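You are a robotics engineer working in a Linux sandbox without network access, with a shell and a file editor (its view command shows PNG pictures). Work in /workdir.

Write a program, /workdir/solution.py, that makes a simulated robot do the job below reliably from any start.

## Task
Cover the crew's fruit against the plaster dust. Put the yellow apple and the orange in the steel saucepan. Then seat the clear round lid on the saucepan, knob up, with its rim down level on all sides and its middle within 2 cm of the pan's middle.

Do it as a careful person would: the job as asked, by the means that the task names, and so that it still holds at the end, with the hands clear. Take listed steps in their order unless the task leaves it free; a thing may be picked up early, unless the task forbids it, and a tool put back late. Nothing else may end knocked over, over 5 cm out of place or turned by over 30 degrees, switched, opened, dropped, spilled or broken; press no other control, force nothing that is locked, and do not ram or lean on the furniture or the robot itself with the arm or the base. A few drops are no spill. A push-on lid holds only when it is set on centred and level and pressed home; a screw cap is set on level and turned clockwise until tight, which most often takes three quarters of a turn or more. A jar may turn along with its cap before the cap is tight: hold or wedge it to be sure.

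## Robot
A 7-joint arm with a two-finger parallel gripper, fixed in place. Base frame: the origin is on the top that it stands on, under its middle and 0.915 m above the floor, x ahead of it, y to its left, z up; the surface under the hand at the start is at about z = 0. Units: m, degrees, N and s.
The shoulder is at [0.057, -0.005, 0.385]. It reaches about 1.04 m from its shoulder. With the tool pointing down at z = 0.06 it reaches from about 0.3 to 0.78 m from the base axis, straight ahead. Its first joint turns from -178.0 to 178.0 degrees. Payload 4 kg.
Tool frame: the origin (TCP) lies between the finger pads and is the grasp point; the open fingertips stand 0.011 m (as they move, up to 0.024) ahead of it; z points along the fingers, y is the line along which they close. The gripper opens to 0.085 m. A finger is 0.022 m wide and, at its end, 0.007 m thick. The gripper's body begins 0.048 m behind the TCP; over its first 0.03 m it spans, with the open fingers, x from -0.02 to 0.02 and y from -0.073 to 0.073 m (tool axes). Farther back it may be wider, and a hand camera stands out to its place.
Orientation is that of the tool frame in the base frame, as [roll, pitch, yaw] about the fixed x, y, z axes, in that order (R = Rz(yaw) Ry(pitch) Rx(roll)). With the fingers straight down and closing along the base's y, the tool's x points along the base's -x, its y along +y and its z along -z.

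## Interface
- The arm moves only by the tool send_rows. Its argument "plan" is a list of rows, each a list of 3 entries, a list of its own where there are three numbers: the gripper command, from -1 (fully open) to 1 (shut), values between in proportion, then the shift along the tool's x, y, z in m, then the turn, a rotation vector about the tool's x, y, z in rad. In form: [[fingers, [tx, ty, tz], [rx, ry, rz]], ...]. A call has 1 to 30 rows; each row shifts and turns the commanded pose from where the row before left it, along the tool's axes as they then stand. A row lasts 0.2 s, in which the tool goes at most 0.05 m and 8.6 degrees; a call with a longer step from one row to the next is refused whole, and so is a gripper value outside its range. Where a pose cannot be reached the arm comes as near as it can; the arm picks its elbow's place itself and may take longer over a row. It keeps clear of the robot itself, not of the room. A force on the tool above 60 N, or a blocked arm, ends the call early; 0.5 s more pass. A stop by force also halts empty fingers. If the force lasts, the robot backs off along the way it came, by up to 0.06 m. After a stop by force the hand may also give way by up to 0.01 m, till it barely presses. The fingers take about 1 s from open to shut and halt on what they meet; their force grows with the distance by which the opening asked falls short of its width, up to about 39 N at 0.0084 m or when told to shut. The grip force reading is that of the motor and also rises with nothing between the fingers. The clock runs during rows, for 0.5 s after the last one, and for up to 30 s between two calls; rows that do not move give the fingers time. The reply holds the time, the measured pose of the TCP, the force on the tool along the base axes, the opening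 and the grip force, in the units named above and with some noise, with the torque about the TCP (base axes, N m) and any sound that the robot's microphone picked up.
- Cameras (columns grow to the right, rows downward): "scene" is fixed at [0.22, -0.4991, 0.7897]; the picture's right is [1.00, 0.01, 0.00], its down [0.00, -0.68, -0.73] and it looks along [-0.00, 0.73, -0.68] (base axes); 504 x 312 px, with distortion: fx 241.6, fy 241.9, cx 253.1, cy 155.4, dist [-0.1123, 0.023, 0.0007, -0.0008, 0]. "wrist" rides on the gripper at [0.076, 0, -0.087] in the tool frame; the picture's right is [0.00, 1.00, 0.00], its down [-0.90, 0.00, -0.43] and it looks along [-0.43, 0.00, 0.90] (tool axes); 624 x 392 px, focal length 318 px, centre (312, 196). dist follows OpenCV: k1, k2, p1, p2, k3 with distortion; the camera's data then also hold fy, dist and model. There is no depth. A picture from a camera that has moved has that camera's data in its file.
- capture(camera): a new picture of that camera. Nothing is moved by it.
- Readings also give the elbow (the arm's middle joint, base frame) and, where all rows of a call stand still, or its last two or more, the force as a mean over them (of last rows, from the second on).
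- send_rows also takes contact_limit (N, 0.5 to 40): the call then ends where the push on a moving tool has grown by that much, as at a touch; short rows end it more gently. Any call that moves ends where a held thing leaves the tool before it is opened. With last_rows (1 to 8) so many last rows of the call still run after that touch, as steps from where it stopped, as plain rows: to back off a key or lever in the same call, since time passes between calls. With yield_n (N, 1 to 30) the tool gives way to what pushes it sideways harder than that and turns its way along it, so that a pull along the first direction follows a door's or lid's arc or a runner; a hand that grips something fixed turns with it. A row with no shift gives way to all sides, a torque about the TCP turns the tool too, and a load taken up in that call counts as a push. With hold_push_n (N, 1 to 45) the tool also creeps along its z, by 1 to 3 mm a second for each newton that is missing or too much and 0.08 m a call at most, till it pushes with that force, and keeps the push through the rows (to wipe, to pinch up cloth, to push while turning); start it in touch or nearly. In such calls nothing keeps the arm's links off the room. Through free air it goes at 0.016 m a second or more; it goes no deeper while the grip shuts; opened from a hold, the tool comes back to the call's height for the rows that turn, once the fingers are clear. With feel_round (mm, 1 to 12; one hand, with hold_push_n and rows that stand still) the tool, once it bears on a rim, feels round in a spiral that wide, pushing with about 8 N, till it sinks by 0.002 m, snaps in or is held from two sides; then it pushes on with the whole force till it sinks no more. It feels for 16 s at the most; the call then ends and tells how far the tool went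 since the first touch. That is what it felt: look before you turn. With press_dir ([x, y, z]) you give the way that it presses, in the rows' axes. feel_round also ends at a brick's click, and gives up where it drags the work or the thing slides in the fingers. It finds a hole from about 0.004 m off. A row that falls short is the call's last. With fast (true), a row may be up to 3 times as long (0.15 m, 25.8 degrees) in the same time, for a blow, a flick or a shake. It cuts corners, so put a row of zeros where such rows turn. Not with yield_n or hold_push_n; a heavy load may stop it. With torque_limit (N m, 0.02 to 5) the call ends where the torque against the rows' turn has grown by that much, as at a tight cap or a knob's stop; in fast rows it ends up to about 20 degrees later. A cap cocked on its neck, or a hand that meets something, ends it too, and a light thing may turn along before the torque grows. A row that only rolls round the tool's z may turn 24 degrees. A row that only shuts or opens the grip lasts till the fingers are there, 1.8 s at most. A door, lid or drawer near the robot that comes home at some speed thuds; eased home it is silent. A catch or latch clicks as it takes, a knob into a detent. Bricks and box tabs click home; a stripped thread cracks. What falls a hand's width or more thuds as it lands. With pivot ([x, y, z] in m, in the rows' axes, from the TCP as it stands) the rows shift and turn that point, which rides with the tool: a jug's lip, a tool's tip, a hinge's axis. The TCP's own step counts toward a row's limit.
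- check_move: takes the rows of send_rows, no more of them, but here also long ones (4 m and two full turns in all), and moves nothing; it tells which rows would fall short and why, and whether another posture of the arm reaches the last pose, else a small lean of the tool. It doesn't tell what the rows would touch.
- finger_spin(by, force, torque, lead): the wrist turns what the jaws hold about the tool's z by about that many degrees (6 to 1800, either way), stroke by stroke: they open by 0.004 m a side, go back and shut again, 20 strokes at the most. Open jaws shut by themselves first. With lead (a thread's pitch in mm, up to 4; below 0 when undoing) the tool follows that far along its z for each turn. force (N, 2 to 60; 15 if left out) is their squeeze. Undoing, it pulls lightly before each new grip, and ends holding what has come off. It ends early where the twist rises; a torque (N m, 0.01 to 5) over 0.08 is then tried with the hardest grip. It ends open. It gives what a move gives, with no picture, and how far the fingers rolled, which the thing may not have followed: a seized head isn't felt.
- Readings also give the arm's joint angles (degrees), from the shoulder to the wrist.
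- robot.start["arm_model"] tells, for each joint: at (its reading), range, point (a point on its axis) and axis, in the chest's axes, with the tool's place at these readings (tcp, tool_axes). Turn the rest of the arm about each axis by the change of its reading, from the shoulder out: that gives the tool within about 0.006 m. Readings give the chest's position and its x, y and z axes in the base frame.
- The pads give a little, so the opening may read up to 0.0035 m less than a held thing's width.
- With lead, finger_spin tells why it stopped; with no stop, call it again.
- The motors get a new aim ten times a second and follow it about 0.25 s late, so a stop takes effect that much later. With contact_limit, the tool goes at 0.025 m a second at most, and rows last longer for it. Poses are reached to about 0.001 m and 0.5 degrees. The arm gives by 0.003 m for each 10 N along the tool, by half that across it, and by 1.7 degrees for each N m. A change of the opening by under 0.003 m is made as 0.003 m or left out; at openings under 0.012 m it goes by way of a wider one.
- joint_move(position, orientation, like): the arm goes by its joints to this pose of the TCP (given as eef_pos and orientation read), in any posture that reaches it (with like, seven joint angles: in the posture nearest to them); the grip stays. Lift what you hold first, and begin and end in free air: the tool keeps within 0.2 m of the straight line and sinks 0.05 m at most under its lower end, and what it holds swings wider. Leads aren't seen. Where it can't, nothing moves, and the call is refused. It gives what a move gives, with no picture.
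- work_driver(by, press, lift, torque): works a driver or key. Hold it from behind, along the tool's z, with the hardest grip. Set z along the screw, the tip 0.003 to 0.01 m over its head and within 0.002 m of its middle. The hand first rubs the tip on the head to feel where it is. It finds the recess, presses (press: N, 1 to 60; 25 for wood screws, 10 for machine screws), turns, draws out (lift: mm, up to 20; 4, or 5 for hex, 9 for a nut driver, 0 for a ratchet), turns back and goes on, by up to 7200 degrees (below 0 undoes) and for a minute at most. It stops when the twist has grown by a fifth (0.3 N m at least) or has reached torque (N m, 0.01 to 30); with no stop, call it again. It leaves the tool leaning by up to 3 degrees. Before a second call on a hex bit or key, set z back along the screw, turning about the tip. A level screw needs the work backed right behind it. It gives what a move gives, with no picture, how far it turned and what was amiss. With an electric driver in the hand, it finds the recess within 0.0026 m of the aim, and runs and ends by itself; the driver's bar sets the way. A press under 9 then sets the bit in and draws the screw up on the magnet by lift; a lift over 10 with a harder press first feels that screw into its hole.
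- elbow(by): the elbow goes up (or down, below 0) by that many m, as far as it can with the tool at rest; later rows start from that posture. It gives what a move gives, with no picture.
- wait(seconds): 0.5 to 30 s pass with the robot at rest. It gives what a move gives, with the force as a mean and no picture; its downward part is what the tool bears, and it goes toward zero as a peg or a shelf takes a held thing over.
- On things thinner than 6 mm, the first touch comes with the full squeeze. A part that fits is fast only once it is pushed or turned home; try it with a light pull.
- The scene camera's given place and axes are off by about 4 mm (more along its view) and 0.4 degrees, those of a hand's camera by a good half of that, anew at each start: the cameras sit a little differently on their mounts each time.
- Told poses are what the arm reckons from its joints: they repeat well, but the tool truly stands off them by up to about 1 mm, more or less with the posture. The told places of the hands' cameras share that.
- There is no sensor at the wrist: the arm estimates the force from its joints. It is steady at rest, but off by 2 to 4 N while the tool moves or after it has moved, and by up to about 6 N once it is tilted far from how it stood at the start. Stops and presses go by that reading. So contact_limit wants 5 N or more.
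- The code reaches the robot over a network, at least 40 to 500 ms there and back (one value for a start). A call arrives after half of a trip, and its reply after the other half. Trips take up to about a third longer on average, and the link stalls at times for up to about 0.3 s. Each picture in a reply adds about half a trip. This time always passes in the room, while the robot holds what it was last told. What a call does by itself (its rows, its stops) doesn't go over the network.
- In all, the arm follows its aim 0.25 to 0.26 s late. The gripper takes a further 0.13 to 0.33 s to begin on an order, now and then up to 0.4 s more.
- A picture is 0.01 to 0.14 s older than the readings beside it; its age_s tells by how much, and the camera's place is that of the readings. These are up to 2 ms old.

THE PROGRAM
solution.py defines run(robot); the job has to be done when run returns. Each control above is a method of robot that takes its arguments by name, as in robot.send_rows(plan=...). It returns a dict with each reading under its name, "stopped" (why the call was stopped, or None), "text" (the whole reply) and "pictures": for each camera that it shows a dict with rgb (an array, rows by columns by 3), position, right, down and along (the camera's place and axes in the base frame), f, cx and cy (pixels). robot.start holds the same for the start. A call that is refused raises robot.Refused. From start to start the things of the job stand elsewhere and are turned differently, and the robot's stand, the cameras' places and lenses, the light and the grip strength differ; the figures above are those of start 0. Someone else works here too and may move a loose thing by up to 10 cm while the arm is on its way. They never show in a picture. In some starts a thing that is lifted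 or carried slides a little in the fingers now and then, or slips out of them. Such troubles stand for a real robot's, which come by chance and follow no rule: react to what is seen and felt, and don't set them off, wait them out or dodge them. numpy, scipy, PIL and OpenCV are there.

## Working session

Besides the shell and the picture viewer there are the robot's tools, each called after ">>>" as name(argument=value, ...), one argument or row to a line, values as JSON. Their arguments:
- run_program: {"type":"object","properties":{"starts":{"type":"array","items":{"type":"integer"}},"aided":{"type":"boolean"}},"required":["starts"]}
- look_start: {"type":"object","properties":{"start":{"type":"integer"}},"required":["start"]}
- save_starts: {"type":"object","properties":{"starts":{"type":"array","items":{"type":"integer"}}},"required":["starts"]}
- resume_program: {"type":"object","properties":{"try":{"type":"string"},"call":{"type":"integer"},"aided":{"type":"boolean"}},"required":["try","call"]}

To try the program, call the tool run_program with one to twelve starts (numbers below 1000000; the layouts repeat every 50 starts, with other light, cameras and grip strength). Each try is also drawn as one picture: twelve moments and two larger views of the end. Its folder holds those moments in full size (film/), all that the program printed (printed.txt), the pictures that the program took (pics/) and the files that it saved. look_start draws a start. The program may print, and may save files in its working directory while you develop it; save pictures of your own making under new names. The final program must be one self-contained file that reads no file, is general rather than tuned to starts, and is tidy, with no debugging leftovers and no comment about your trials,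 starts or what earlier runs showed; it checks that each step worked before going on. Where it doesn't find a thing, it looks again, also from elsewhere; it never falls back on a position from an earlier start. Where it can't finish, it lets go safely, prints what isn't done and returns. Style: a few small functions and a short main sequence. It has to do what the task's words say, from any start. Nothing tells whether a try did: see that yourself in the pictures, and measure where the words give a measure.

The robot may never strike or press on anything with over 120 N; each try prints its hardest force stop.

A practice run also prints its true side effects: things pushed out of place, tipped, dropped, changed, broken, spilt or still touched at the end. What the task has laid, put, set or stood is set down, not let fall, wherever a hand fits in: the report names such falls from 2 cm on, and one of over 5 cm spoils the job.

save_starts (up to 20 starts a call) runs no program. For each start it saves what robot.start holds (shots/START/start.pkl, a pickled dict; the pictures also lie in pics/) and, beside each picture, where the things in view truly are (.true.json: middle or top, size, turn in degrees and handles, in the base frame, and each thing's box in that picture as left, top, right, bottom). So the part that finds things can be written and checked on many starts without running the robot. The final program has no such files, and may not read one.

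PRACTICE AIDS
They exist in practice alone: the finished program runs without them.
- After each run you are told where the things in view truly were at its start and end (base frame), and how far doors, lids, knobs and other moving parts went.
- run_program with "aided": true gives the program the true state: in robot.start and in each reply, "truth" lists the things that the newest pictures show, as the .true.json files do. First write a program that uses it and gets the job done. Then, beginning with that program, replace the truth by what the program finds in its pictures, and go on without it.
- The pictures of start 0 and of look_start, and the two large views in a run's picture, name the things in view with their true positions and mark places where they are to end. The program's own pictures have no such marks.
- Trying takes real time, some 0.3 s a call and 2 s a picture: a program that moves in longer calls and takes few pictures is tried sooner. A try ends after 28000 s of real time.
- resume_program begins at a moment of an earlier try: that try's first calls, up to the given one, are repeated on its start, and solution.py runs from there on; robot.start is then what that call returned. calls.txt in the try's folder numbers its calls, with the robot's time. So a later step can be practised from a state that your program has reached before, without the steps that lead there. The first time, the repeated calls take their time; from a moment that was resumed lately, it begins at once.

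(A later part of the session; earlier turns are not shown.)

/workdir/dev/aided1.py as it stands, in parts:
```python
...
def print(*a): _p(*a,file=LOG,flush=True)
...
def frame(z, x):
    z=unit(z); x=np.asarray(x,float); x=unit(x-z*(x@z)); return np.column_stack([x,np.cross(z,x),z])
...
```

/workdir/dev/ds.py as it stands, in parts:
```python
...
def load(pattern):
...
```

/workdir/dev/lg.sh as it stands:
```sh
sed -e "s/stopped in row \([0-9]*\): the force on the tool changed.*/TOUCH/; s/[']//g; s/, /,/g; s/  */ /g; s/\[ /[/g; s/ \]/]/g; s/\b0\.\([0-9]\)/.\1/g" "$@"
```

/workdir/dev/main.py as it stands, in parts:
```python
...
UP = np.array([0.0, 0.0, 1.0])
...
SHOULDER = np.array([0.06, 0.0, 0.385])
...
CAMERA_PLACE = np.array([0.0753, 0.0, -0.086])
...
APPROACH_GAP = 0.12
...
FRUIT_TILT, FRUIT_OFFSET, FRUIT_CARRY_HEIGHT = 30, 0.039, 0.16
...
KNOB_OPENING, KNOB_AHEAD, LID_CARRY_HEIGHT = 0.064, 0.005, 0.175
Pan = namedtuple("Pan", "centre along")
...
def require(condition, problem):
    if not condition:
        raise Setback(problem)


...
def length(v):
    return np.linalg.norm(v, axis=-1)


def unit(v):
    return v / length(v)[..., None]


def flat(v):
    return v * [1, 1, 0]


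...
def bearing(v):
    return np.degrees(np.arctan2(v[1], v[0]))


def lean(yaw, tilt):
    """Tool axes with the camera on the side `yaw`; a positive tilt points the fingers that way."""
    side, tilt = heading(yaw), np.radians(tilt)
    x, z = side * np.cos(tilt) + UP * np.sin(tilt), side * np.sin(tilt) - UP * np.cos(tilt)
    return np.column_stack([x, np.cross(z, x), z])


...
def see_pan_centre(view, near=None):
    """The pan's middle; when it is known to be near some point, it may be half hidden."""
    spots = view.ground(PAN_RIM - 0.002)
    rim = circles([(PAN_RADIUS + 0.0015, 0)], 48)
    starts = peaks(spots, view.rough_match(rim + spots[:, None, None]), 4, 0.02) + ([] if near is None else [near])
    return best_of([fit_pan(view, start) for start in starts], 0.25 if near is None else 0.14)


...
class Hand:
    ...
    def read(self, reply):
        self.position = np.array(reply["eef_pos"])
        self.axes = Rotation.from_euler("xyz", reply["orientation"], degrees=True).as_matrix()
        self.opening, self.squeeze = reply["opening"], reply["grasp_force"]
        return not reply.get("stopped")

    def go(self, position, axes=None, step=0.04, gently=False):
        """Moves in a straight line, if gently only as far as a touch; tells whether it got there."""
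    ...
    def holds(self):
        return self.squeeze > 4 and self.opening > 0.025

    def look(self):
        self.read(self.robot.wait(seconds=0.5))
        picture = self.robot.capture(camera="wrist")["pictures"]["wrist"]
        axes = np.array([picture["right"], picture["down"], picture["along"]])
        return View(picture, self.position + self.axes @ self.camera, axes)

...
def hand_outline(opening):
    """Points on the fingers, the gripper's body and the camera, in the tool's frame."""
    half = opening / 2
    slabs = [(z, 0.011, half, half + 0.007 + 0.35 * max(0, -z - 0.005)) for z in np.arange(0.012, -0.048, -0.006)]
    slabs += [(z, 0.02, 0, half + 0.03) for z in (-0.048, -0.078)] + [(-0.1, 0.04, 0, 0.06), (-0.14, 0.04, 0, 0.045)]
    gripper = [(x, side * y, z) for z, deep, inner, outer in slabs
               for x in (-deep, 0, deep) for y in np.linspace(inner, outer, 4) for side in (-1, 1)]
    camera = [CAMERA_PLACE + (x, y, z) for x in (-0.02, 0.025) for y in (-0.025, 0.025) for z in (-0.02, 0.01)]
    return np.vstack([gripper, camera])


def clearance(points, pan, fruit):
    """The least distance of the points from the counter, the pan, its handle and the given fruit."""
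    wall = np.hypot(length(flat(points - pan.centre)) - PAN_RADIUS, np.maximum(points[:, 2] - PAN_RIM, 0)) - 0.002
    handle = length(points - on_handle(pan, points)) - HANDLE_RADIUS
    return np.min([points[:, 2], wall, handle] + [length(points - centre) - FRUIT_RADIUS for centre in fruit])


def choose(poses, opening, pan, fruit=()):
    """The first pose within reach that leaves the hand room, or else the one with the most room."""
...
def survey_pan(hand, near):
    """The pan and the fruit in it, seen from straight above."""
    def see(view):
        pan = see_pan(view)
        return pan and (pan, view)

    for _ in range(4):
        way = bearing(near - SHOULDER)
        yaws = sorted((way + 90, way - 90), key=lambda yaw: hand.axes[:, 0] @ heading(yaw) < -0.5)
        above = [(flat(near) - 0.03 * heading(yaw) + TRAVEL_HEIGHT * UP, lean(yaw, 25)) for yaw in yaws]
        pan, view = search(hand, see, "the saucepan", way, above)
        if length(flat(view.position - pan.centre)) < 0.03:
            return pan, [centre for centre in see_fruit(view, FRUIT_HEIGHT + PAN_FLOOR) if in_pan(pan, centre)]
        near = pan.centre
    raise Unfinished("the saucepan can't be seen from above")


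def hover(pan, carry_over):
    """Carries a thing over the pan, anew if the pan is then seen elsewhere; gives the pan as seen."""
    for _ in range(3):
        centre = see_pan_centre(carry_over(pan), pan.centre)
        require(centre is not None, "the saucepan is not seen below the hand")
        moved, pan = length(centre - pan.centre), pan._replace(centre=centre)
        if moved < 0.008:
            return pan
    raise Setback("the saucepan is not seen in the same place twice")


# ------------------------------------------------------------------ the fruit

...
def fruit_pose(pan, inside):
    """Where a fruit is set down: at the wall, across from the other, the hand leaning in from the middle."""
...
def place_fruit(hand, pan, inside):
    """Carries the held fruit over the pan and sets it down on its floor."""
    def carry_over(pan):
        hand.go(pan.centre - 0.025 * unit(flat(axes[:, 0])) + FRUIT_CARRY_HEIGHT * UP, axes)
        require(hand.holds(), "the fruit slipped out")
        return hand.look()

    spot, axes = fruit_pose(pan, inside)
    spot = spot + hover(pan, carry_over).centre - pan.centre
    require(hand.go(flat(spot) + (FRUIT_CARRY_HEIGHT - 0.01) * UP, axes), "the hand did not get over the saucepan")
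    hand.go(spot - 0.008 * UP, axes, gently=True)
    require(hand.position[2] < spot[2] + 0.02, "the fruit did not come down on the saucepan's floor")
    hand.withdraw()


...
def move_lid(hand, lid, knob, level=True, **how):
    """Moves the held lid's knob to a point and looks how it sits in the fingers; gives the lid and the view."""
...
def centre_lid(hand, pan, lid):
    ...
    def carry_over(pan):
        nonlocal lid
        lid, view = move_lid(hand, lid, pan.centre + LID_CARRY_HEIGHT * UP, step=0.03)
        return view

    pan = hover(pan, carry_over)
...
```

>>> run_program(
  starts=[50,51,52,53,54,57],
  aided=true,
)

```text
start 50: the program ran to its end; ended at 347 s after 194 calls; force stops 0; side effects: none; picture: runs/024_start50/film.png
truly, at the start (base frame, m): apple middle [0.857, 0.081, 0.033], turned 122.0 degrees; saucepan top [0.4, 0.0, 0.005], turned 0.0 degrees; orange middle [0.98, 0.086, 0.036], turned 103.0 degrees; saucepan lid middle [0.64, 0.02, 0.029], turned -180.0 degrees; cordless driver direction switch middle [0.388, -0.23, 0.222], slid to 0.0 (shut 0.0, open 0.012); cordless driver chuck middle [0.497, -0.23, 0.19], turned to -0.0 degrees (shut 0.0, open 360.0); cordless driver middle [0.409, -0.23, 0.131], turned -90.0 degrees; cordless driver trigger middle [0.43, -0.23, 0.142], slid to -0.0 (shut 0.0, open 0.007); cordless drill direction switch middle [0.23, -0.188, 0.222], slid to 0.0 (shut 0.0, open 0.012); saucepan middle [0.483, 0.0, 0.049], turned 0.0 degrees; cordless drill middle [0.23, -0.209, 0.131], turned -180.0 degrees; nine-volt battery middle [0.515, -0.15, 0.023], turned -90.0 degrees; battery tester button middle [0.6, -0.16, 0.027], slid to -0.0 (shut 0.0, open 0.003); nine-volt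 battery middle [0.515, -0.205, 0.023], turned -90.0 degrees; cordless drill chuck middle [0.23, -0.298, 0.19], turned to -0.0 degrees (shut 0.0, open 360.0); battery pack middle [0.414, -0.23, 0.023], turned -90.0 degrees
truly, at the end (base frame, m): apple middle [0.389, 0.044, 0.038], turned -156.0 degrees; orange middle [0.39, -0.03, 0.042], turned 1.0 degrees; saucepan lid middle [0.39, 0.004, 0.115], turned 175.0 degrees; cordless driver direction switch middle [0.391, -0.234, 0.222], slid to 0.0 (shut 0.0, open 0.012); cordless drill direction switch middle [0.23, -0.188, 0.222], slid to 0.0 (shut 0.0, open 0.012); cordless driver middle [0.412, -0.238, 0.131], turned -100.0 degrees; cordless driver chuck middle [0.498, -0.253, 0.19], turned to 48.7 degrees (shut 0.0, open 360.0); cordless drill middle [0.23, -0.209, 0.131], turned -180.0 degrees; saucepan middle [0.473, 0.003, 0.049], turned 0.0 degrees; cordless drill chuck middle [0.23, -0.298, 0.19], turned to -0.0 degrees (shut 0.0, open 360.0); battery pack middle [0.417, -0.239, 0.023], turned -100.0 degrees; nine-volt battery middle [0.515, -0.205, 0.023], turned -90.0 degrees; battery pack middle [0.23, -0.214, 0.023], turned -180.0 degrees; battery tester button middle [0.6, -0.16, 0.027], slid to -0.0 (shut 0.0, open 0.003); nine-volt battery middle [0.515, -0.26, 0.023], turned -90.0 degrees; battery tester middle [0.6, -0.2, 0.014], turned -180.0 degrees
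truly, parts that move: cordless driver direction switch slides from 0 (shut) to 12 (open) mm: 0 at the start, 0 to 0 on the way, 0 at the end; cordless driver chuck turns from 0 (shut) to 360 (open) degrees: -0 at the start, -0 to 48.7 on the way, 48.7 at the end; cordless driver trigger slides from 0 (shut) to 7 (open) mm: -0 at the start, -0 to -0 on the way, -0 at the end; cordless drill direction switch slides from 0 (shut) to 12 (open) mm: 0 at the start, 0 to 0 on the way, 0 at the end; battery tester button slides from 0 (shut) to 3 (open) mm: -0 at the start, -0 to -0 on the way, -0 at the end; cordless drill chuck turns from 0 (shut) to 360 (open) degrees: -0 at the start, -0 to -0 on the way, -0 at the end; monoxide alarm test button slides from 0 (shut) to 3 (open) mm: -0 at the start, -0 to -0 on the way, -0 at the end; smoke alarm test button slides from 0 (shut) to 3 (open) mm: -0 at the start, -0 to -0 on the way, -0 at the end
Done: the apple and the orange are in the saucepan, and the lid is seated on it.

start 51: the program ran to its end; ended at 474 s after 245 calls; force stops 0; side effects: none; picture: runs/024_start51/film.png
truly, at the start (base frame, m): apple middle [0.878, 0.1, 0.033], turned -165.0 degrees; saucepan top [0.4, 0.0, 0.005], turned 0.0 degrees; orange middle [0.847, -0.039, 0.036], turned -161.0 degrees; saucepan lid middle [0.64, 0.02, 0.029], turned 180.0 degrees; cordless driver direction switch middle [0.388, -0.23, 0.222], slid to 0.0 (shut 0.0, open 0.012); cordless driver chuck middle [0.496, -0.23, 0.19], turned to -0.0 degrees (shut 0.0, open 360.0); cordless driver middle [0.409, -0.23, 0.131], turned -90.0 degrees; cordless drill direction switch middle [0.23, -0.188, 0.222], slid to 0.0 (shut 0.0, open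 0.012); cordless drill middle [0.23, -0.209, 0.131], turned 180.0 degrees; saucepan middle [0.483, 0.0, 0.049], turned 0.0 degrees; nine-volt battery middle [0.515, -0.15, 0.023], turned -90.0 degrees; nine-volt battery middle [0.515, -0.205, 0.023], turned -90.0 degrees; battery pack middle [0.414, -0.23, 0.023], turned -90.0 degrees; battery tester button middle [0.6, -0.16, 0.027], slid to -0.0 (shut 0.0, open 0.003); nine-volt battery middle [0.515, -0.26, 0.023], turned -90.0 degrees; battery tester middle [0.6, -0.2, 0.014], turned 180.0 degrees
truly, at the end (base frame, m): apple middle [0.39, -0.036, 0.038], turned 96.0 degrees; orange middle [0.392, 0.042, 0.041], turned -70.0 degrees; saucepan lid middle [0.393, 0.003, 0.115], turned 178.0 degrees; saucepan middle [0.475, 0.003, 0.049], turned 0.0 degrees; cordless driver direction switch middle [0.388, -0.23, 0.222], slid to 0.0 (shut 0.0, open 0.012); cordless drill direction switch middle [0.23, -0.188, 0.222], slid to 0.0 (shut 0.0, open 0.012); cordless driver middle [0.409, -0.231, 0.131], turned -91.0 degrees; cordless driver chuck middle [0.497, -0.232, 0.19], turned to 1.7 degrees (shut 0.0, open 360.0); cordless driver trigger middle [0.43, -0.231, 0.142], slid to -0.0 (shut 0.0, open 0.007); cordless drill middle [0.23, -0.209, 0.131], turned 180.0 degrees; nine-volt battery middle [0.515, -0.15, 0.023], turned -90.0 degrees; battery pack middle [0.414, -0.231, 0.023], turned -91.0 degrees; nine-volt battery middle [0.515, -0.205, 0.023], turned -90.0 degrees; battery tester button middle [0.6, -0.16, 0.027], slid to -0.0 (shut 0.0, open 0.003); battery pack middle [0.23, -0.214, 0.023], turned 180.0 degrees; nine-volt battery middle [0.515, -0.26, 0.023], turned -90.0 degrees
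truly, parts that move: cordless driver direction switch slides from 0 (shut) to 12 (open) mm: 0 at the start, 0 to 0 on the way, 0 at the end; cordless driver chuck turns from 0 (shut) to 360 (open) degrees: -0 at the start, -0 to 1.7 on the way, 1.7 at the end; cordless drill direction switch slides from 0 (shut) to 12 (open) mm: 0 at the start, 0 to 0 on the way, 0 at the end; battery tester button slides from 0 (shut) to 3 (open) mm: -0 at the start, -0 to -0 on the way, -0 at the end; cordless driver trigger slides from 0 (shut) to 7 (open) mm: -0 at the start, -0 to -0 on the way, -0 at the end; monoxide alarm test button slides from 0 (shut) to 3 (open) mm: -0 at the start, -0 to -0 on the way, -0 at the end; smoke alarm test button slides from 0 (shut) to 3 (open) mm: -0 at the start, -0 to -0 on the way, -0 at the end; work light head turns from 0 (shut) to 60 (open) degrees: 0 at the start, 0 to 0 on the way, 0 at the end
Setback: the knob slid in the fingers.
Done: the apple and the orange are in the saucepan, and the lid is seated on it.

start 52: the program ran to its end; ended at 305 s after 194 calls; force stops 0; side effects: none; picture: runs/024_start52/film.png
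truly, at the start (base frame, m): apple middle [0.956, -0.048, 0.033], turned 161.0 degrees; orange middle [0.807, 0.096, 0.036], turned -176.0 degrees; saucepan lid middle [0.64, 0.02, 0.029], turned 180.0 degrees; saucepan middle [0.483, 0.0, 0.049], turned 0.0 degrees; cordless driver chuck middle [0.496, -0.23, 0.19], turned to -0.0 degrees (shut 0.0, open 360.0); cordless driver trigger middle [0.43, -0.23, 0.142], slid to -0.0 (shut 0.0, open 0.007); cordless driver middle [0.409, -0.23, 0.131], turned -90.0 degrees; nine-volt battery middle [0.515, -0.15, 0.023], turned -90.0 degrees
truly, at the end (base frame, m): apple middle [0.385, -0.034, 0.038], turned 70.0 degrees; orange middle [0.391, 0.04, 0.041], turned -96.0 degrees; saucepan lid middle [0.388, 0.0, 0.115], turned 175.0 degrees; cordless driver middle [0.409, -0.23, 0.131], turned -90.0 degrees; cordless driver chuck middle [0.496, -0.23, 0.19], turned to -0.0 degrees (shut 0.0, open 360.0); cordless driver trigger middle [0.43, -0.23, 0.142], slid to -0.0 (shut 0.0, open 0.007); cordless drill middle [0.23, -0.209, 0.131], turned 180.0 degrees; saucepan middle [0.472, -0.005, 0.049], turned -3.0 degrees; nine-volt battery middle [0.515, -0.15, 0.023], turned -90.0 degrees; battery pack middle [0.414, -0.23, 0.023], turned -90.0 degrees; nine-volt battery middle [0.515, -0.205, 0.023], turned -90.0 degrees; battery pack middle [0.23, -0.214, 0.023], turned 180.0 degrees; nine-volt battery middle [0.515, -0.26, 0.023], turned -90.0 degrees; battery tester middle [0.6, -0.2, 0.014], turned 180.0 degrees; battery pack middle [0.13, -0.19, 0.023], turned 180.0 degrees
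truly, parts that move: cordless driver chuck turns from 0 (shut) to 360 (open) degrees: -0 at the start, -0 to -0 on the way, -0 at the end; cordless driver trigger slides from 0 (shut) to 7 (open) mm: -0 at the start, -0 to -0 on the way, -0 at the end; battery tester button slides from 0 (shut) to 3 (open) mm: -0 at the start, -0 to -0 on the way, -0 at the end; cordless driver direction switch slides from 0 (shut) to 12 (open) mm: 0 at the start, 0 to 0 on the way, 0 at the end; monoxide alarm test button slides from 0 (shut) to 3 (open) mm: -0 at the start, -0 to -0 on the way, -0 at the end; smoke alarm test button slides from 0 (shut) to 3 (open) mm: -0 at the start, -0 to -0 on the way, -0 at the end; work light head turns from 0 (shut) to 60 (open) degrees: 0 at the start, 0 to 0 on the way, 0 at the end
Done: the apple and the orange are in the saucepan, and the lid is seated on it.

start 53: the program ran to its end; ended at 476 s after 250 calls; force stops 0; side effects: none; picture: runs/024_start53/film.png
truly, at the start (base frame, m): apple middle [0.791, 0.072, 0.033], turned 99.0 degrees; saucepan top [0.4, 0.0, 0.005], turned 0.0 degrees; orange middle [0.871, -0.057, 0.036], turned 99.0 degrees; saucepan lid middle [0.64, 0.02, 0.029], turned 180.0 degrees; cordless driver direction switch middle [0.388, -0.23, 0.222], slid to 0.0 (shut 0.0, open 0.012); cordless driver chuck middle [0.496, -0.23, 0.19], turned to -0.0 degrees (shut 0.0, open 360.0); cordless driver middle [0.409, -0.23, 0.131], turned -90.0 degrees; cordless driver trigger middle [0.43, -0.23, 0.142], slid to -0.0 (shut 0.0, open 0.007); cordless drill direction switch middle [0.23, -0.188, 0.222], slid to 0.0 (shut 0.0, open 0.012); saucepan middle [0.483, 0.0, 0.049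], turned 0.0 degrees; cordless drill middle [0.23, -0.209, 0.131], turned 180.0 degrees; nine-volt battery middle [0.515, -0.15, 0.023], turned -90.0 degrees; cordless drill chuck middle [0.23, -0.298, 0.19], turned to -0.0 degrees (shut 0.0, open 360.0); nine-volt battery middle [0.515, -0.205, 0.023], turned -90.0 degrees; battery tester button middle [0.6, -0.16, 0.027], slid to -0.0 (shut 0.0, open 0.003); battery pack middle [0.414, -0.23, 0.023], turned -90.0 degrees
truly, at the end (base frame, m): apple middle [0.402, 0.035, 0.038], turned -171.0 degrees; orange middle [0.397, -0.041, 0.041], turned 1.0 degrees; saucepan lid middle [0.401, -0.002, 0.116], turned -172.0 degrees; saucepan middle [0.483, -0.001, 0.049], turned 0.0 degrees; cordless driver direction switch middle [0.388, -0.23, 0.222], slid to 0.0 (shut 0.0, open 0.012); cordless drill direction switch middle [0.23, -0.188, 0.222], slid to 0.0 (shut 0.0, open 0.012); cordless driver middle [0.409, -0.23, 0.131], turned -90.0 degrees; cordless driver chuck middle [0.496, -0.23, 0.19], turned to -0.0 degrees (shut 0.0, open 360.0); cordless driver trigger middle [0.43, -0.23, 0.142], slid to -0.0 (shut 0.0, open 0.007); cordless drill middle [0.23, -0.209, 0.131], turned 180.0 degrees; nine-volt battery middle [0.515, -0.15, 0.023], turned -90.0 degrees; cordless drill chuck middle [0.23, -0.298, 0.19], turned to -0.0 degrees (shut 0.0, open 360.0); battery pack middle [0.414, -0.23, 0.023], turned -90.0 degrees; nine-volt battery middle [0.515, -0.205, 0.023], turned -90.0 degrees; battery tester button middle [0.6, -0.16, 0.027], slid to -0.0 (shut 0.0, open 0.003); battery pack middle [0.23, -0.214, 0.023], turned 180.0 degrees
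truly, parts that move: cordless driver direction switch slides from 0 (shut) to 12 (open) mm: 0 at the start, 0 to 0 on the way, 0 at the end; cordless driver chuck turns from 0 (shut) to 360 (open) degrees: -0 at the start, -0 to -0 on the way, -0 at the end; cordless driver trigger slides from 0 (shut) to 7 (open) mm: -0 at the start, -0 to -0 on the way, -0 at the end; cordless drill direction switch slides from 0 (shut) to 12 (open) mm: 0 at the start, 0 to 0 on the way, 0 at the end; cordless drill chuck turns from 0 (shut) to 360 (open) degrees: -0 at the start, -0 to -0 on the way, -0 at the end; battery tester button slides from 0 (shut) to 3 (open) mm: -0 at the start, -0 to -0 on the way, -0 at the end; monoxide alarm test button slides from 0 (shut) to 3 (open) mm: -0 at the start, -0 to -0 on the way, -0 at the end; smoke alarm test button slides from 0 (shut) to 3 (open) mm: -0 at the start, -0 to -0 on the way, -0 at the end
Setback: the lid is not where it was.
Setback: the knob slid in the fingers.
Setback: the lid slipped out.
Done: the apple and the orange are in the saucepan, and the lid is seated on it.

start 54: the program ran to its end; ended at 410 s after 252 calls; force stops 0; side effects: driver was pushed out of place; saucepan was pushed out of place; picture: runs/024_start54/film.png
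truly, at the start (base frame, m): apple middle [0.854, 0.087, 0.033], turned -114.0 degrees; saucepan top [0.4, 0.0, 0.005], turned 0.0 degrees; orange middle [0.907, -0.041, 0.036], turned 36.0 degrees; saucepan lid middle [0.64, 0.02, 0.029], turned 180.0 degrees; cordless driver chuck middle [0.496, -0.23, 0.19], turned to -0.0 degrees (shut 0.0, open 360.0); cordless driver middle [0.409, -0.23, 0.131], turned -90.0 degrees; cordless drill direction switch middle [0.23, -0.188, 0.222], slid to 0.0 (shut 0.0, open 0.012); nine-volt battery middle [0.515, -0.15, 0.023], turned -90.0 degrees; nine-volt battery middle [0.515, -0.205, 0.023], turned -90.0 degrees; battery tester button middle [0.6, -0.16, 0.027], slid to -0.0 (shut 0.0, open 0.003); nine-volt battery middle [0.515, -0.26, 0.023], turned -90.0 degrees; cordless drill chuck middle [0.23, -0.298, 0.19], turned to -0.0 degrees (shut 0.0, open 360.0); cordless drill middle [0.23, -0.209, 0.131], turned 180.0 degrees; battery pack middle [0.414, -0.23, 0.023], turned -90.0 degrees; battery tester middle [0.6, -0.2, 0.014], turned 180.0 degrees; saucepan middle [0.483, 0.0, 0.049], turned 0.0 degrees
truly, at the end (base frame, m): apple middle [0.277, 0.048, 0.038], turned -25.0 degrees; orange middle [0.262, -0.027, 0.041], turned -48.0 degrees; saucepan lid middle [0.259, 0.009, 0.116], turned 178.0 degrees; cordless drill direction switch middle [0.23, -0.188, 0.222], slid to 0.0 (shut 0.0, open 0.012); saucepan middle [0.342, 0.014, 0.049], turned 3.0 degrees; cordless drill middle [0.23, -0.209, 0.131], turned 180.0 degrees; battery pack middle [0.23, -0.214, 0.023], turned 180.0 degrees; battery pack middle [0.13, -0.19, 0.023], turned 180.0 degrees; paint can lid middle [-0.03, -0.2, 0.121], turned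 180.0 degrees; nine-volt battery middle [0.515, -0.15, 0.023], turned -90.0 degrees
truly, parts that move: cordless driver chuck turns from 0 (shut) to 360 (open) degrees: -0 at the start, -0 to -0 on the way, -0 at the end; cordless drill direction switch slides from 0 (shut) to 12 (open) mm: 0 at the start, 0 to 0 on the way, 0 at the end; battery tester button slides from 0 (shut) to 3 (open) mm: -0 at the start, -0 to -0 on the way, -0 at the end; cordless drill chuck turns from 0 (shut) to 360 (open) degrees: -0 at the start, -0 to -0 on the way, -0 at the end; cordless driver trigger slides from 0 (shut) to 7 (open) mm: -0 at the start, -0 to -0 on the way, -0 at the end; monoxide alarm test button slides from 0 (shut) to 3 (open) mm: -0 at the start, -0 to -0 on the way, -0 at the end; smoke alarm test button slides from 0 (shut) to 3 (open) mm: -0 at the start, -0 to -0 on the way, -0 at the end; work light head turns from 0 (shut) to 60 (open) degrees: 0 at the start, 0 to 0 on the way, 0 at the end
Setback: the lid is not where it was.
Setback: the lid is not where it was.
Setback: the saucepan is not seen in the same place twice.
Done: the apple and the orange are in the saucepan, and the lid is seated on it.

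start 57: the program ran to its end; ended at 230 s after 155 calls; force stops 0; side effects: none; picture: runs/024_start57/film.png
truly, at the start (base frame, m): apple middle [0.947, 0.1, 0.033], turned -93.0 degrees; saucepan top [0.4, 0.0, 0.005], turned 0.0 degrees; orange middle [0.976, -0.04, 0.036], turned -159.0 degrees; saucepan lid middle [0.64, 0.02, 0.029], turned 180.0 degrees; cordless driver chuck middle [0.496, -0.23, 0.19], turned to -0.0 degrees (shut 0.0, open 360.0); cordless driver middle [0.409, -0.23, 0.131], turned -90.0 degrees; cordless drill direction switch middle [0.23, -0.188, 0.222], slid to 0.0 (shut 0.0, open 0.012); cordless driver trigger middle [0.43, -0.23, 0.142], slid to -0.0 (shut 0.0, open 0.007); saucepan middle [0.483, 0.0, 0.049], turned 0.0 degrees; cordless drill middle [0.23, -0.209, 0.131], turned 180.0 degrees; nine-volt battery middle [0.515, -0.15, 0.023], turned -90.0 degrees; battery tester button middle [0.6, -0.16, 0.027], slid to -0.0 (shut 0.0, open 0.003); nine-volt battery middle [0.515, -0.205, 0.023], turned -90.0 degrees; cordless drill chuck middle [0.23, -0.298, 0.19], turned to -0.0 degrees (shut 0.0, open 360.0); battery pack middle [0.414, -0.23, 0.023], turned -90.0 degrees
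truly, at the end (base frame, m): apple middle [0.4, 0.041, 0.038], turned -10.0 degrees; orange middle [0.4, -0.034, 0.041], turned 109.0 degrees; saucepan lid middle [0.4, -0.001, 0.115], turned -179.0 degrees; saucepan middle [0.483, 0.0, 0.049], turned 0.0 degrees; cordless driver direction switch middle [0.388, -0.23, 0.222], slid to 0.0 (shut 0.0, open 0.012); cordless drill direction switch middle [0.23, -0.188, 0.222], slid to 0.0 (shut 0.0, open 0.012); cordless driver middle [0.409, -0.23, 0.131], turned -90.0 degrees; cordless driver chuck middle [0.496, -0.23, 0.19], turned to -0.0 degrees (shut 0.0, open 360.0); cordless driver trigger middle [0.43, -0.23, 0.142], slid to -0.0 (shut 0.0, open 0.007); cordless drill middle [0.23, -0.209, 0.131], turned 180.0 degrees; nine-volt battery middle [0.515, -0.15, 0.023], turned -90.0 degrees; battery pack middle [0.414, -0.23, 0.023], turned -90.0 degrees; cordless drill chuck middle [0.23, -0.298, 0.19], turned to -0.0 degrees (shut 0.0, open 360.0); nine-volt battery middle [0.515, -0.205, 0.023], turned -90.0 degrees; battery tester button middle [0.6, -0.16, 0.027], slid to -0.0 (shut 0.0, open 0.003); battery pack middle [0.23, -0.214, 0.023], turned 180.0 degrees
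truly, parts that move: cordless driver chuck turns from 0 (shut) to 360 (open) degrees: -0 at the start, -0 to -0 on the way, -0 at the end; cordless drill direction switch slides from 0 (shut) to 12 (open) mm: 0 at the start, 0 to 0 on the way, 0 at the end; cordless driver trigger slides from 0 (shut) to 7 (open) mm: -0 at the start, -0 to -0 on the way, -0 at the end; battery tester button slides from 0 (shut) to 3 (open) mm: -0 at the start, -0 to -0 on the way, -0 at the end; cordless drill chuck turns from 0 (shut) to 360 (open) degrees: -0 at the start, -0 to -0 on the way, -0 at the end; cordless driver direction switch slides from 0 (shut) to 12 (open) mm: 0 at the start, 0 to 0 on the way, 0 at the end; monoxide alarm test button slides from 0 (shut) to 3 (open) mm: -0 at the start, -0 to -0 on the way, -0 at the end; smoke alarm test button slides from 0 (shut) to 3 (open) mm: -0 at the start, -0 to -0 on the way, -0 at the end
Done: the apple and the orange are in the saucepan, and the lid is seated on it.
```

```bash
cd /workdir; for s in 50 54; do echo == $s; bash dev/lg.sh runs/024_start$s/log.txt | grep -v " wait " | sed -e 's/ple\[[^ ]* //; s/nge\[[^ ]* //' | sed -n '/INJECT/,$p' | grep -vE "open_to|see_lid|search" | cut -c1-140 | head -$([ $s = 50 ] && echo 34 || echo 64); done
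```

```text
== 50
INJECT done .2 -.045
 cap 33 pan[.39,.004,.005] lid[.6,-.044,.029]
 cap 34 pan[.39,.004,.005] lid[.6,-.044,.029]
 = choose ([.5993 -.0459 .0574],yaw -95 tilt -28)
149 take_lid>travel_above>travel join [.5948,-.0997,.3006] F [.0,-1.2,.3] o .0851 .0 [-38 46 -26 69 -9 76 -74] t 284.7 
152 take_lid>go send [.5952,-.1002,.1582] F [.5,-1.2,.4] o .0644 .2 [-38 56 -24 76 -8 59 -68] t 289.3 
 cap 35 pan[.39,.004,.005] lid[.6,-.044,.029]
 = follow_lid Lid c=[.5992 -.0443 .03] tilt .2 [.38]
155 take_lid>go send [.5973,-.0723,.1068] F [-.6,-.9,.6] o .0644 .1 [-35 60 -24 79 -8 52 -68] t 292.6 
 cap 36 pan[.39,.004,.005] lid[.6,-.044,.029]
 = follow_lid Lid c=[.5993 -.0443 .0294] tilt .4 [.34]
158 take_lid>go send [.5988,-.0471,.0574] F [-1.8,-.1,.7] o .0644 .1 [-32 65 -23 80 -8 46 -67] t 297.9 
 cap 37 pan[.39,.004,.005] lid[.6,-.044,.029]
 = follow_lid Lid c=[.5993 -.0438 .0288] tilt .3 [.21]
163 lift_lid>move_lid>go send [.5988,-.0502,.0622] F [-1.7,-.1,-2.5] o .0409 26.6 [-33 65 -23 80 -9 46 -67] t 304.6 
 cap 38 pan[.39,.004,.005] lid[.599,-.046,.034]
 = follow_lid Lid c=[.5992 -.0467 .033] tilt .2 [.2]
166 lift_lid>move_lid>go send [.7634,-.0375,.0719] F [-1.0,-2.1,-1.0] o .0409 26.5 [-20 80 -19 33 -10 70 -80] t 309.3 
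 cap 39 pan[.39,.004,.005] lid[.764,-.034,.043]
 = follow_lid Lid c=[.7638 -.0343 .043] tilt 1.0 [.23]
169 lift_lid>move_lid>go send [.7643,-.0022,.1795] F [-1.0,-.7,-2.2] o .0409 26.9 [-16 70 -18 35 -10 76 -87] t 313.5 
 cap 40 pan[.39,.004,.005] lid[.765,.001,.151]1
 = follow_lid Lid c=[.7649 .0006 .1503] tilt .1 [.21]
172 centre_lid>hover>carry_over>move_lid>go send [.3979,-.0013,.1817] F [1.5,-.7,-1.5] o .0409 26.7 [-48 36 -33 124 -16 30 -65] t 319.1 
 cap 41 pan[.39,.004,.005] lid[.399,.002,.152]1
 = follow_lid Lid c=[.3984 .002 .152] tilt .3 [.23]
 = see_pan_centre [.39 .0047 0.] [.26,.26,.12,.12,.09]
175 centre_lid>hover>carry_over>move_lid>go send [.3896,.0007,.1806] F [.6,.5,-2.9] o .0409 26.7 [-48 36 -33 126 -16 30 -65] t 322.6 
 cap 42 pan[.39,.004,.005] lid[.391,.004,.151]1
 = follow_lid Lid c=[.3904 .0039 .1511] tilt .4 [.25]
 = see_pan_centre [.3901 .0043 0.] [.26,.26,.26,.1,.09]
178 centre_lid>move_lid>go send [.3895,.0016,.1622] F [-.9,.8,-2.6] o .0409 26.3 [-48 39 -32 126 -16 26 -64] t 325.9 
 cap 43 pan[.39,.004,.005] lid[.39,.005,.133]1
 = follow_lid Lid c=[.3901 .0046 .133] tilt .3 [.26]
== 54
INJECT done .18 .003
 cap 34 pan[.259,.01,.005] lid[.58,.002,.029]
 cap 35 pan[.259,.01,.005] lid[.58,.002,.029]
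 = choose ([.5806 .0061 .0565],yaw 90 tilt -46)
158 take_lid>travel_above>travel join [.5805,.0891,.3004] F [-2.6,.5,1.3] o .0852 .0 [47 53 34 67 16 84 66] t 279.7 
161 take_lid>go send [.5798,.0873,.1357] F [-2.2,1.0,2.1] o .0644 .1 [46 67 32 71 12 69 57] t 284.0 
 cap 36 pan[.259,.01,.005] lid[.58,.002,.029]
 = follow_lid Lid c=[.5804 .0033 .0297] tilt .3 [.31]
164 take_lid>go send [.5798,.0465,.0947] F [-1.4,1.3,1.9] o .0644 .1 [43 70 31 75 13 61 57] t 286.8 
 cap 37 pan[.259,.01,.005] lid[.58,.002,.029]
 = follow_lid Lid c=[.5803 .0034 .0294] tilt .6 [.28]
167 take_lid>go send [.5801,.0061,.0565] F [-.7,.9,.9] o .0644 .0 [41 73 32 78 13 54 57] t 291.6 
 cap 38 pan[.259,.01,.005] lid[.58,.002,.029]
 = follow_lid Lid c=[.5806 .0025 .029] tilt .4 [.21]
172 lift_lid>move_lid>go send [.5802,.0101,.0627] F [-2.9,1.3,-.7] o .0408 40.8 [41 72 32 78 13 55 57] t 297.5 
 cap 39 pan[.259,.01,.005] lid[.58,.006,.035]
 = follow_lid Lid c=[.5806 .0062 .0348] tilt .2 [.19]
175 lift_lid>move_lid>go send [.7645,.0376,.0684] F [-1.4,1.3,-.9] o .0408 41.3 [29 84 29 36 18 69 74] t 301.9 
 cap 40 pan[.259,.01,.005] lid[.765,.033,.041]
 = follow_lid Lid c=[.7654 .0335 .0408] tilt .5 [.19]
178 lift_lid>move_lid>go send [.7645,.0032,.1792] F [-.9,.9,-1.6] o .0408 40.9 [28 72 31 45 18 69 81] t 305.6 
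 cap 41 pan[.259,.01,.005] lid[.766,-.001,.152]
 = follow_lid Lid c=[.7661 -.001 .1509] tilt .0 [.15]
181 centre_lid>hover>carry_over>move_lid>go send [.3979,.0035,.1799] F [-1.8,2.2,-1.6] o .0408 40.5 [67 48 42 126 26 33 50] t 310.6 
 cap 42 pan[.259,.01,.005] lid[.4,-.001,.152]
 = follow_lid Lid c=[.4 -.0003 .1519] tilt .2 [.2]
 = see_pan_centre [.3971 -.1628 0.] [.17,.14,.12,.12,.11]
184 centre_lid>hover>carry_over>move_lid>go send [.395,-.1595,.1793] F [-2.4,1.9,-1.8] o .0408 40.1 [52 56 61 139 43 -1 53] t 314.4 
 cap 43 pan[.259,.01,.005] lid[.397,-.163,.151]1
 = follow_lid Lid c=[.3971 -.1623 .1506] tilt 1.1 [.19]
 = see_pan_centre [.3618 -.2481 0.] [.15,.15,.11,.09,.05]
187 centre_lid>hover>carry_over>move_lid>go send [.3605,-.2452,.1791] F [-1.2,1.3,-1.5] o .0408 40.2 [40 64 70 143 41 -18 61] t 317.7 
 cap 44 pan[.259,.01,.005] lid[.361,-.249,.151]
 = follow_lid Lid c=[.3617 -.2485 .1508] tilt .1 [.19]
 = see_pan_centre [.3186 -.3203 0.] [.15,.12,.1,.09,.05]
190 attempt>let_go>go send [.7647,.0018,.1801] F [.0,1.6,-2.3] o .0408 40.5 [27 71 26 45 23 70 79] t 323.1 
191 attempt>let_go>go send [.7657,.0014,.0571] F [-.4,1.6,.3] o .0408 40.4 [26 84 25 40 23 65 72] t 329.3 TOUCH
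194 attempt>let_go>withdraw>go send [.7439,.0784,.133] F [-1.8,2.0,.7] o .0644 .0 [32 77 24 40 23 74 72] t 333.7 
 cap 45 pan[.259,.01,.005] lid[.766,-.002,.029]
 cap 46 pan[.259,.01,.005] lid[.766,-.002,.029]
 cap 47 pan[.259,.01,.005] lid[.766,-.002,.029]
 = see_pan_centre [.2593 .0097 0.] [.37,.37,.17,.17]
 = see_pan Pan [.2593 .0097 0.] 3.0
 cap 48 pan[.259,.01,.005] lid[.766,-.002,.029]
 = see_pan_centre [.2588 .01 0.] [.39,.39,.39,.11]
 = see_pan Pan [.2588 .01 0.] 3.0
 = see_fruit ([.2624 -.0271 .04],[.2776 .0472 .04])
 = choose ([.765 .0003 .0574],yaw 105 tilt -28)
210 take_lid>travel_above>travel join [.7515,.0524,.2999] F [-1.0,2.0,1.3] o .0852 .0 [22 62 24 32 7 86 94] t 359.1 
213 take_lid>go send [.7507,.052,.159] F [-.6,.6,.5] o .0644 .0 [24 68 25 44 6 69 88] t 363.0 
 cap 49 pan[.259,.01,.005] lid[.766,-.002,.029]
 = follow_lid Lid c=[.7661 -.0017 .03] tilt .3 [.27]
216 take_lid>go send [.7594,.0252,.1067] F [-.2,.4,1.8] o .0644 .0 [22 73 24 45 6 64 88] t 365.7 
 cap 50 pan[.259,.01,.005] lid[.766,-.002,.029]
 = follow_lid Lid c=[.7662 -.0019 .0295] tilt .2 [.26]
219 take_lid>go send [.7656,-.0005,.0582] F [-1.5,-1.8,.6] o .0644 .0 [19 77 24 44 6 60 88] t 370.6 
 cap 51 pan[.259,.01,.005] lid[.766,-.002,.029]
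 = follow_lid Lid c=[.7661 -.0021 .0289] tilt .3 [.18]
224 lift_lid>move_lid>go send [.7654,.0034,.0627] F [-.8,.0,-1.0] o .0408 40.8 [19 77 23 43 6 61 88] t 376.4 
 cap 52 pan[.259,.01,.005] lid[.766,.0,.034]
 = follow_lid Lid c=[.7669 .0006 .0334] tilt .4 [.16]
227 lift_lid>move_lid>go send [.6196,.0667,.0713] F [-.9,-.4,-3.4] o .0408 40.3 [36 63 26 82 7 42 77] t 380.3 
 cap 53 pan[.259,.01,.005] lid[.621,.064,.042]
 = follow_lid Lid c=[.6209 .0639 .0413] tilt .3 [.19]
```

```bash
cd /workdir && cat > dev/mv.py <<'E'
import sys,re,glob,pickle,numpy as np
from scipy.spatial.transform import Rotation
for d in sys.argv[1:]:
    caps=sorted(glob.glob(d+'/cap*.pkl'),key=lambda f:int(re.findall(r'cap(\d+)',f)[0])); prev={}; last=None
    for f in caps:
        x=pickle.load(open(f,'rb')); r=x['r']; R=Rotation.from_euler('xyz',r['orientation'],degrees=True).as_matrix()
        me='%s yaw %.0f tilt %.0f o%.3f'%(np.round(r['eef_pos'],3),np.degrees(np.arctan2(R[1,0],R[0,0])),np.degrees(np.arcsin(R[2,0])),r['opening'])
        for t in x['truth']:
            n=t['name']
            if n not in('saucepan','cordless driver','cordless drill','battery tester','monoxide alarm'): continue
            k=n+('t' if 'top' in t else ''); p=np.array(t.get('top',t.get('centre')))
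            if k in prev and np.linalg.norm(p-prev[k][0])>.0015 and (k!='saucepan' or 'saucepant' not in prev): print(d[5:],f[-9:-4],k,prev[k][0],'>',p,'| since',prev[k][1],'| prev',last,'| now',me)
            prev[k]=(p,f[-9:-4])
        last=me
E
python3 dev/mv.py runs/024_*; bash dev/lg.sh runs/024_start54/log.txt | grep -v " wait " | sed -e 's/ple\[[^ ]* //; s/nge\[[^ ]* //' | sed -n '/find_lid/,/INJECT/p' | grep -vE "open_to|see_lid|search" | cut -c1-150 | tail -22
```

```text
024_start50 cap25 saucepant [0.399 0.    0.005] > [0.39  0.004 0.005] | since cap24 | prev [ 0.709 -0.036  0.062] yaw 92 tilt -40 o0.041 | now [0.654 0.021 0.3  ] yaw 90 tilt 5 o0.085
024_start50 cap33 cordless driver [ 0.409 -0.23   0.131] > [ 0.412 -0.238  0.131] | since cap32 | prev [ 0.599 -0.049  0.062] yaw -94 tilt -40 o0.041 | now [0.654 0.021 0.3  ] yaw 90 tilt 5 o0.085
024_start51 cap24 saucepant [0.4   0.    0.005] > [0.398 0.    0.005] | since cap23 | prev [0.708 0.024 0.063] yaw 92 tilt -40 o0.041 | now [ 0.71  -0.037  0.062] yaw 92 tilt -40 o0.041
024_start51 cap25 saucepant [0.398 0.    0.005] > [0.392 0.004 0.005] | since cap24 | prev [ 0.71  -0.037  0.062] yaw 92 tilt -40 o0.041 | now [0.655 0.02  0.3  ] yaw 90 tilt 5 o0.085
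024_start52 cap25 saucepant [0.4   0.    0.005] > [ 0.389 -0.001  0.005] | since cap18 | prev [ 0.709 -0.036  0.062] yaw 92 tilt -40 o0.041 | now [0.654 0.02  0.3  ] yaw 90 tilt 5 o0.085
024_start54 cap24 saucepant [0.4   0.    0.005] > [0.402 0.005 0.011] | since cap23 | prev [0.657 0.04  0.145] yaw 134 tilt -40 o0.064 | now [0.683 0.015 0.101] yaw 134 tilt -40 o0.065
024_start54 cap25 saucepant [0.402 0.005 0.011] > [0.404 0.006 0.019] | since cap24 | prev [0.683 0.015 0.101] yaw 134 tilt -40 o0.065 | now [ 0.709 -0.011  0.058] yaw 134 tilt -40 o0.064
024_start54 cap26 saucepant [0.404 0.006 0.019] > [0.391 0.004 0.005] | since cap25 | prev [ 0.709 -0.011  0.058] yaw 134 tilt -40 o0.064 | now [0.655 0.019 0.3  ] yaw 90 tilt 5 o0.085
024_start54 cap30 saucepant [0.391 0.004 0.005] > [0.391 0.007 0.005] | since cap29 | prev [0.683 0.015 0.1  ] yaw 133 tilt -40 o0.064 | now [ 0.707 -0.01   0.058] yaw 134 tilt -40 o0.064
024_start54 cap32 saucepant [0.391 0.007 0.005] > [0.274 0.013 0.005] | since cap31 | prev [ 0.707 -0.011  0.06 ] yaw 134 tilt -40 o0.041 | now [0.578 0.032 0.062] yaw 134 tilt -40 o0.041
024_start54 cap33 saucepant [0.274 0.013 0.005] > [0.271 0.01  0.005] | since cap32 | prev [0.578 0.032 0.062] yaw 134 tilt -40 o0.041 | now [0.578 0.006 0.063] yaw 134 tilt -40 o0.041
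024_start54 cap34 saucepant [0.271 0.01  0.005] > [0.259 0.01  0.005] | since cap33 | prev [0.578 0.006 0.063] yaw 134 tilt -40 o0.041 | now [0.656 0.019 0.3  ] yaw 90 tilt 5 o0.085
024_start54 cap44 cordless driver [ 0.409 -0.23   0.131] > [ 0.412 -0.399  0.042] | since cap42 | prev [ 0.396 -0.159  0.179] yaw 105 tilt -46 o0.041 | now [ 0.361 -0.245  0.179] yaw 101 tilt -47 o0.041
 = follow_lid Lid c=[.6209 .0639 .0413] tilt .3 [.19]
230 lift_lid>move_lid>go send [.6222,.0318,.1816] F [-.6,1.8,-1.4] o .0408 40.9 [33 51 28 83 9 50 84] t 383.9 
 cap 54 pan[.259,.01,.005] lid[.623,.029,.152]
 = follow_lid Lid c=[.623 .0294 .1513] tilt .2 [.16]
233 centre_lid>hover>carry_over>move_lid>go send [.2582,.0129,.1806] F [.5,-.4,-.3] o .0408 40.6 [72 31 43 144 10 26 54] t 388.9 
 cap 55 pan[.259,.01,.005] lid[.259,.009,.152]
 = follow_lid Lid c=[.2586 .0098 .1515] tilt .8 [.23]
 = see_pan_centre [.2592 .0092 0.] [.24,.24,.12,.1,.1]
236 centre_lid>move_lid>go send [.2596,.0124,.162] F [-1.5,.6,-1.7] o .0408 40.9 [67 35 40 143 6 23 53] t 391.7 
 cap 56 pan[.259,.01,.005] lid[.259,.009,.133]
 = follow_lid Lid c=[.2598 .0088 .1322] tilt 1.0 [.23]
239 seat_lid>move_lid>go send [.259,.0119,.145] F [-.8,1.6,-2.1] o .0408 40.7 [65 38 37 144 5 19 53] t 395.1 TOUCH
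 cap 57 pan[.259,.01,.005] lid[.259,.009,.116]
 = follow_lid Lid c=[.2594 .009 .1158] tilt 1.0 [.23]
242 seat_lid>move_lid>go send [.259,.0118,.145] F [-.6,1.3,8.0] o .0408 40.9 [64 38 37 144 5 19 54] t 397.6 
 cap 58 pan[.259,.01,.005] lid[.259,.009,.116]
 = follow_lid Lid c=[.2592 .009 .1154] tilt 1.0 [.24]
247 seat_lid>withdraw>go send [.2598,.061,.2409] F [.0,-.1,-.3] o .0644 .0 [79 20 43 133 11 49 46] t 404.2 
 cap 59 pan[.259,.01,.005] lid[.259,.009,.116]
 = follow_lid Lid c=[.2596 .009 .116] tilt .5 [.38]
252 rise>go send [.26,.0611,.3005] F [-.8,.1,2.0] o .0852 .0 [84 10 46 128 15 63 43] t 409.5 
END 409.5 caps 59 calls 252 cpu 19
```

```bash
cd /workdir && cat > dev/nat.py <<'E'
import sys,re,glob,pickle,numpy as np
out=[];n=0
for d in sys.argv[1:]:
    caps=sorted(glob.glob(d+'/cap*.pkl'),key=lambda f:int(re.findall(r'cap(\d+)',f)[0])); prev=None; n+=1
    for f in caps:
        x=pickle.load(open(f,'rb'))
        if 'r' not in x: break
        r=x['r']; t=[t for t in x['truth'] if t['name']=='saucepan lid']
        if r['opening']<.05: prev=None; continue
        if not t: continue
        p=np.array(t[0]['centre'])
        if prev is not None and np.linalg.norm(p-prev)>.015: out.append('%s:(%.3f,%.3f)>(%.3f,%.3f)h%.2f'%(d[5:8]+'_'+d[14:],*prev[:2],*p[:2],r['eef_pos'][2]))
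        prev=p
print(n,len(out),*out)
E
python3 dev/nat.py runs/01[1-9]_* runs/02*
python3 - <<'E'
s=open('/workdir/dev/main.py').read()
old=s[s.index('def hover(pan, carry_over):'):s.index('# ------------------------------------------------------------------ the fruit')]
new='''def follow_pan(view, pan):
    """The pan as seen past or through the held thing; it has to be near where it was."""
    centre = see_pan_centre(view, pan.centre)
    require(centre is not None and length(centre - pan.centre) < 0.025, "the saucepan is not where it was")
    return pan._replace(centre=centre)


'''
s=s.replace(old,new)
old=s[s.index('    def carry_over(pan):\n        hand.go(pan.centre - 0.025'):s.index('    require(hand.go(flat(spot) + (FRUIT_CARRY_HEIGHT')]
new='''    spot, axes = fruit_pose(pan, inside)
    hand.go(pan.centre - 0.025 * unit(flat(axes[:, 0])) + FRUIT_CARRY_HEIGHT * UP, axes)
    view = hand.look()
    require(hand.holds(), "the fruit slipped out")
    spot = spot + follow_pan(view, pan).centre - pan.centre
'''
s=s.replace(old,new)
old=s[s.index('    def carry_over(pan):\n        nonlocal lid'):s.index('    for _ in range(4):\n        lid, _ = move_lid(hand, lid, pan.centre + (SEATED')]
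new='''    lid, view = move_lid(hand, lid, pan.centre + LID_CARRY_HEIGHT * UP, step=0.03)
    pan = follow_pan(view, pan)
'''
s=s.replace(old,new)
s=s.replace('''    camera = [CAMERA_PLACE + (x, y, z) for x in (-0.02, 0.025) for y in (-0.025, 0.025) for z in (-0.02, 0.01)]
    return np.vstack([gripper, camera])
''','''    camera = [CAMERA_PLACE + (x, y, 0.012) for x in (-0.035, -0.015, 0.005, 0.025) for y in (-0.025, 0, 0.025)]
    return np.vstack([np.vstack([gripper, camera]) - (0, 0, gap) for gap in np.arange(0, APPROACH_GAP, 0.012)])
''')
s=s.replace('''"""Points on the fingers, the gripper's body and the camera, in the tool's frame."""''','''"""Points that the fingers, the gripper's body and the camera pass while closing in, in the tool's frame."""''')
open('/workdir/dev/main.py','w').write(s)
E
cd dev; cat > t_ch.py <<'E'
import numpy as np, main, main_v4, time
from main import *
pan=Pan(np.array([.4,0,0]),np.array([1.,0,0]))
def fm(p): return '%4.0f/%2.0f'%(bearing(p[1][:,0]),-np.degrees(np.arcsin(p[1][2,0])))
def lidpose(m,k):
    way = bearing(k - SHOULDER)
    yaws = [way + side * aside for aside in (90, 105, 75, 120, 135) for side in (1, -1)]
    leans = [lean(yaw, -tilt) for tilt in (28, 34, 40, 46) for yaw in yaws]
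    try: p=m.choose([(k - KNOB_AHEAD * a[:, 2], a) for a in leans], KNOB_OPENING, pan)
    except Exception as e: return '  none    '
    return fm(p)+'%3.0f'%(1e3*min(.099,clearance(p[0]+hand_outline(KNOB_OPENING)@p[1].T,pan,[])))
xs=(.575,.6,.64,.68,.71,.74,.78)
for m in (main_v4,main):
    print(m.__name__,xs); t=time.time()
    for y in (.07,.03,.02,.01,.004,0,-.004,-.01,-.02,-.05): print('%6.3f'%y,*[lidpose(m,np.array([x,y,.053])) for x in xs],sep=' |')
    for ins in ([],[np.array([.4,.039,.04])],[np.array([.44,0,.04])],[np.array([.36,0,.04])]):
        p=m.fruit_pose(pan,ins); print(fm(p),round(1e3*clearance(p[0]+hand_outline(.079)@p[1].T,pan,ins),1),end=' ; ')
    print(time.time()-t)
E
python3 t_ch.py
```

```text
75 16 012_0:(0.640,0.020)>(0.600,0.054)h0.11 012_11:(0.640,0.020)>(0.585,0.043)h0.11 012_16:(0.639,0.085)>(0.597,0.000)h0.11 012_3:(0.638,0.103)>(0.608,0.010)h0.11 012_6:(0.640,0.020)>(0.707,-0.051)h0.11 012_9:(0.640,0.020)>(0.579,0.026)h0.11 015_16:(0.634,0.048)>(0.724,0.059)h0.11 015_21:(0.640,0.020)>(0.730,-0.007)h0.11 017_25:(0.640,0.020)>(0.643,-0.031)h0.11 018_7:(0.766,0.035)>(0.667,0.025)h0.11 020_32:(0.640,0.020)>(0.695,-0.017)h0.11 021_39:(0.640,0.020)>(0.570,0.070)h0.11 023_20:(0.640,0.020)>(0.727,-0.014)h0.11 023_26:(0.640,0.020)>(0.688,-0.003)h0.11 024_53:(0.575,0.060)>(0.612,0.006)h0.11 024_54:(0.640,0.020)>(0.710,-0.014)h0.10
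main_v4 (0.575, 0.6, 0.64, 0.68, 0.71, 0.74, 0.78)
 0.070 |  98/28 42 |  97/28 42 |  97/28 42 |  96/28 42 |  96/28 42 | 111/28 42 | 111/28 42
 0.030 |  93/28 19 |  93/28 19 |  93/28 19 |  93/28 19 |  93/28 22 | 108/28 26 | 107/28 42
 0.020 |  92/28 11 |  92/28 11 |  92/28 11 |  92/28 11 |  92/28 14 | 107/28 22 | 107/28 42
 0.010 |  91/34  5 |  91/34  5 |  76/28  8 |  76/28 10 |  91/28  6 |  91/28 24 | 106/28 42
 0.004 |  90/40  3 |  90/40  3 |  75/28  5 |  75/28  5 |  90/34  4 |  90/28 22 | 105/28 42
 0.000 |  90/46  3 |  90/46  3 |  75/34  4 |  90/46  3 |  90/40  4 |  90/28 21 | 105/28 42
-0.004 | -90/40  3 | -90/40  3 | -75/28  5 | -75/28  5 | -90/34  4 |  90/28 21 | 105/28 42
-0.010 | -91/34  5 | -91/34  5 | -76/28  8 | -76/28 10 | -91/28  6 |  89/28 20 | 104/28 42
-0.020 | -92/28 11 | -92/28 11 | -92/28 11 | -92/28 11 | -92/28 14 | 103/28  6 | 103/28 42
-0.050 | -96/28 35 | -95/28 35 | -95/28 36 | -95/28 36 | -94/28 38 | 101/28 14 | 101/28 42
  90/-30 6.4 ;  -90/-30 6.4 ;  180/-30 6.4 ; Traceback (most recent call last):
  File "/workdir/dev/t_ch.py", line 17, in <module>
    p=m.fruit_pose(pan,ins); print(fm(p),round(1e3*clearance(p[0]+hand_outline(.079)@p[1].T,pan,ins),1),end=' ; ')
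  File "/workdir/dev/main_v4.py", line 553, in fruit_pose
    return choose(poses, 2 * FRUIT_RADIUS + 0.006, pan, inside)
  File "/workdir/dev/main_v4.py", line 463, in choose
    require(pose, "there is no room for the hand within its reach")
    ~~~~~~~^^^^^^^^^^^^^^^^^^^^^^^^^^^^^^^^^^^^^^^^^^^^^^^^^^^^^^^^
  File "/workdir/dev/main_v4.py", line 54, in require
    raise Setback(problem)
main_v4.Setback: there is no room for the hand within its reach
```

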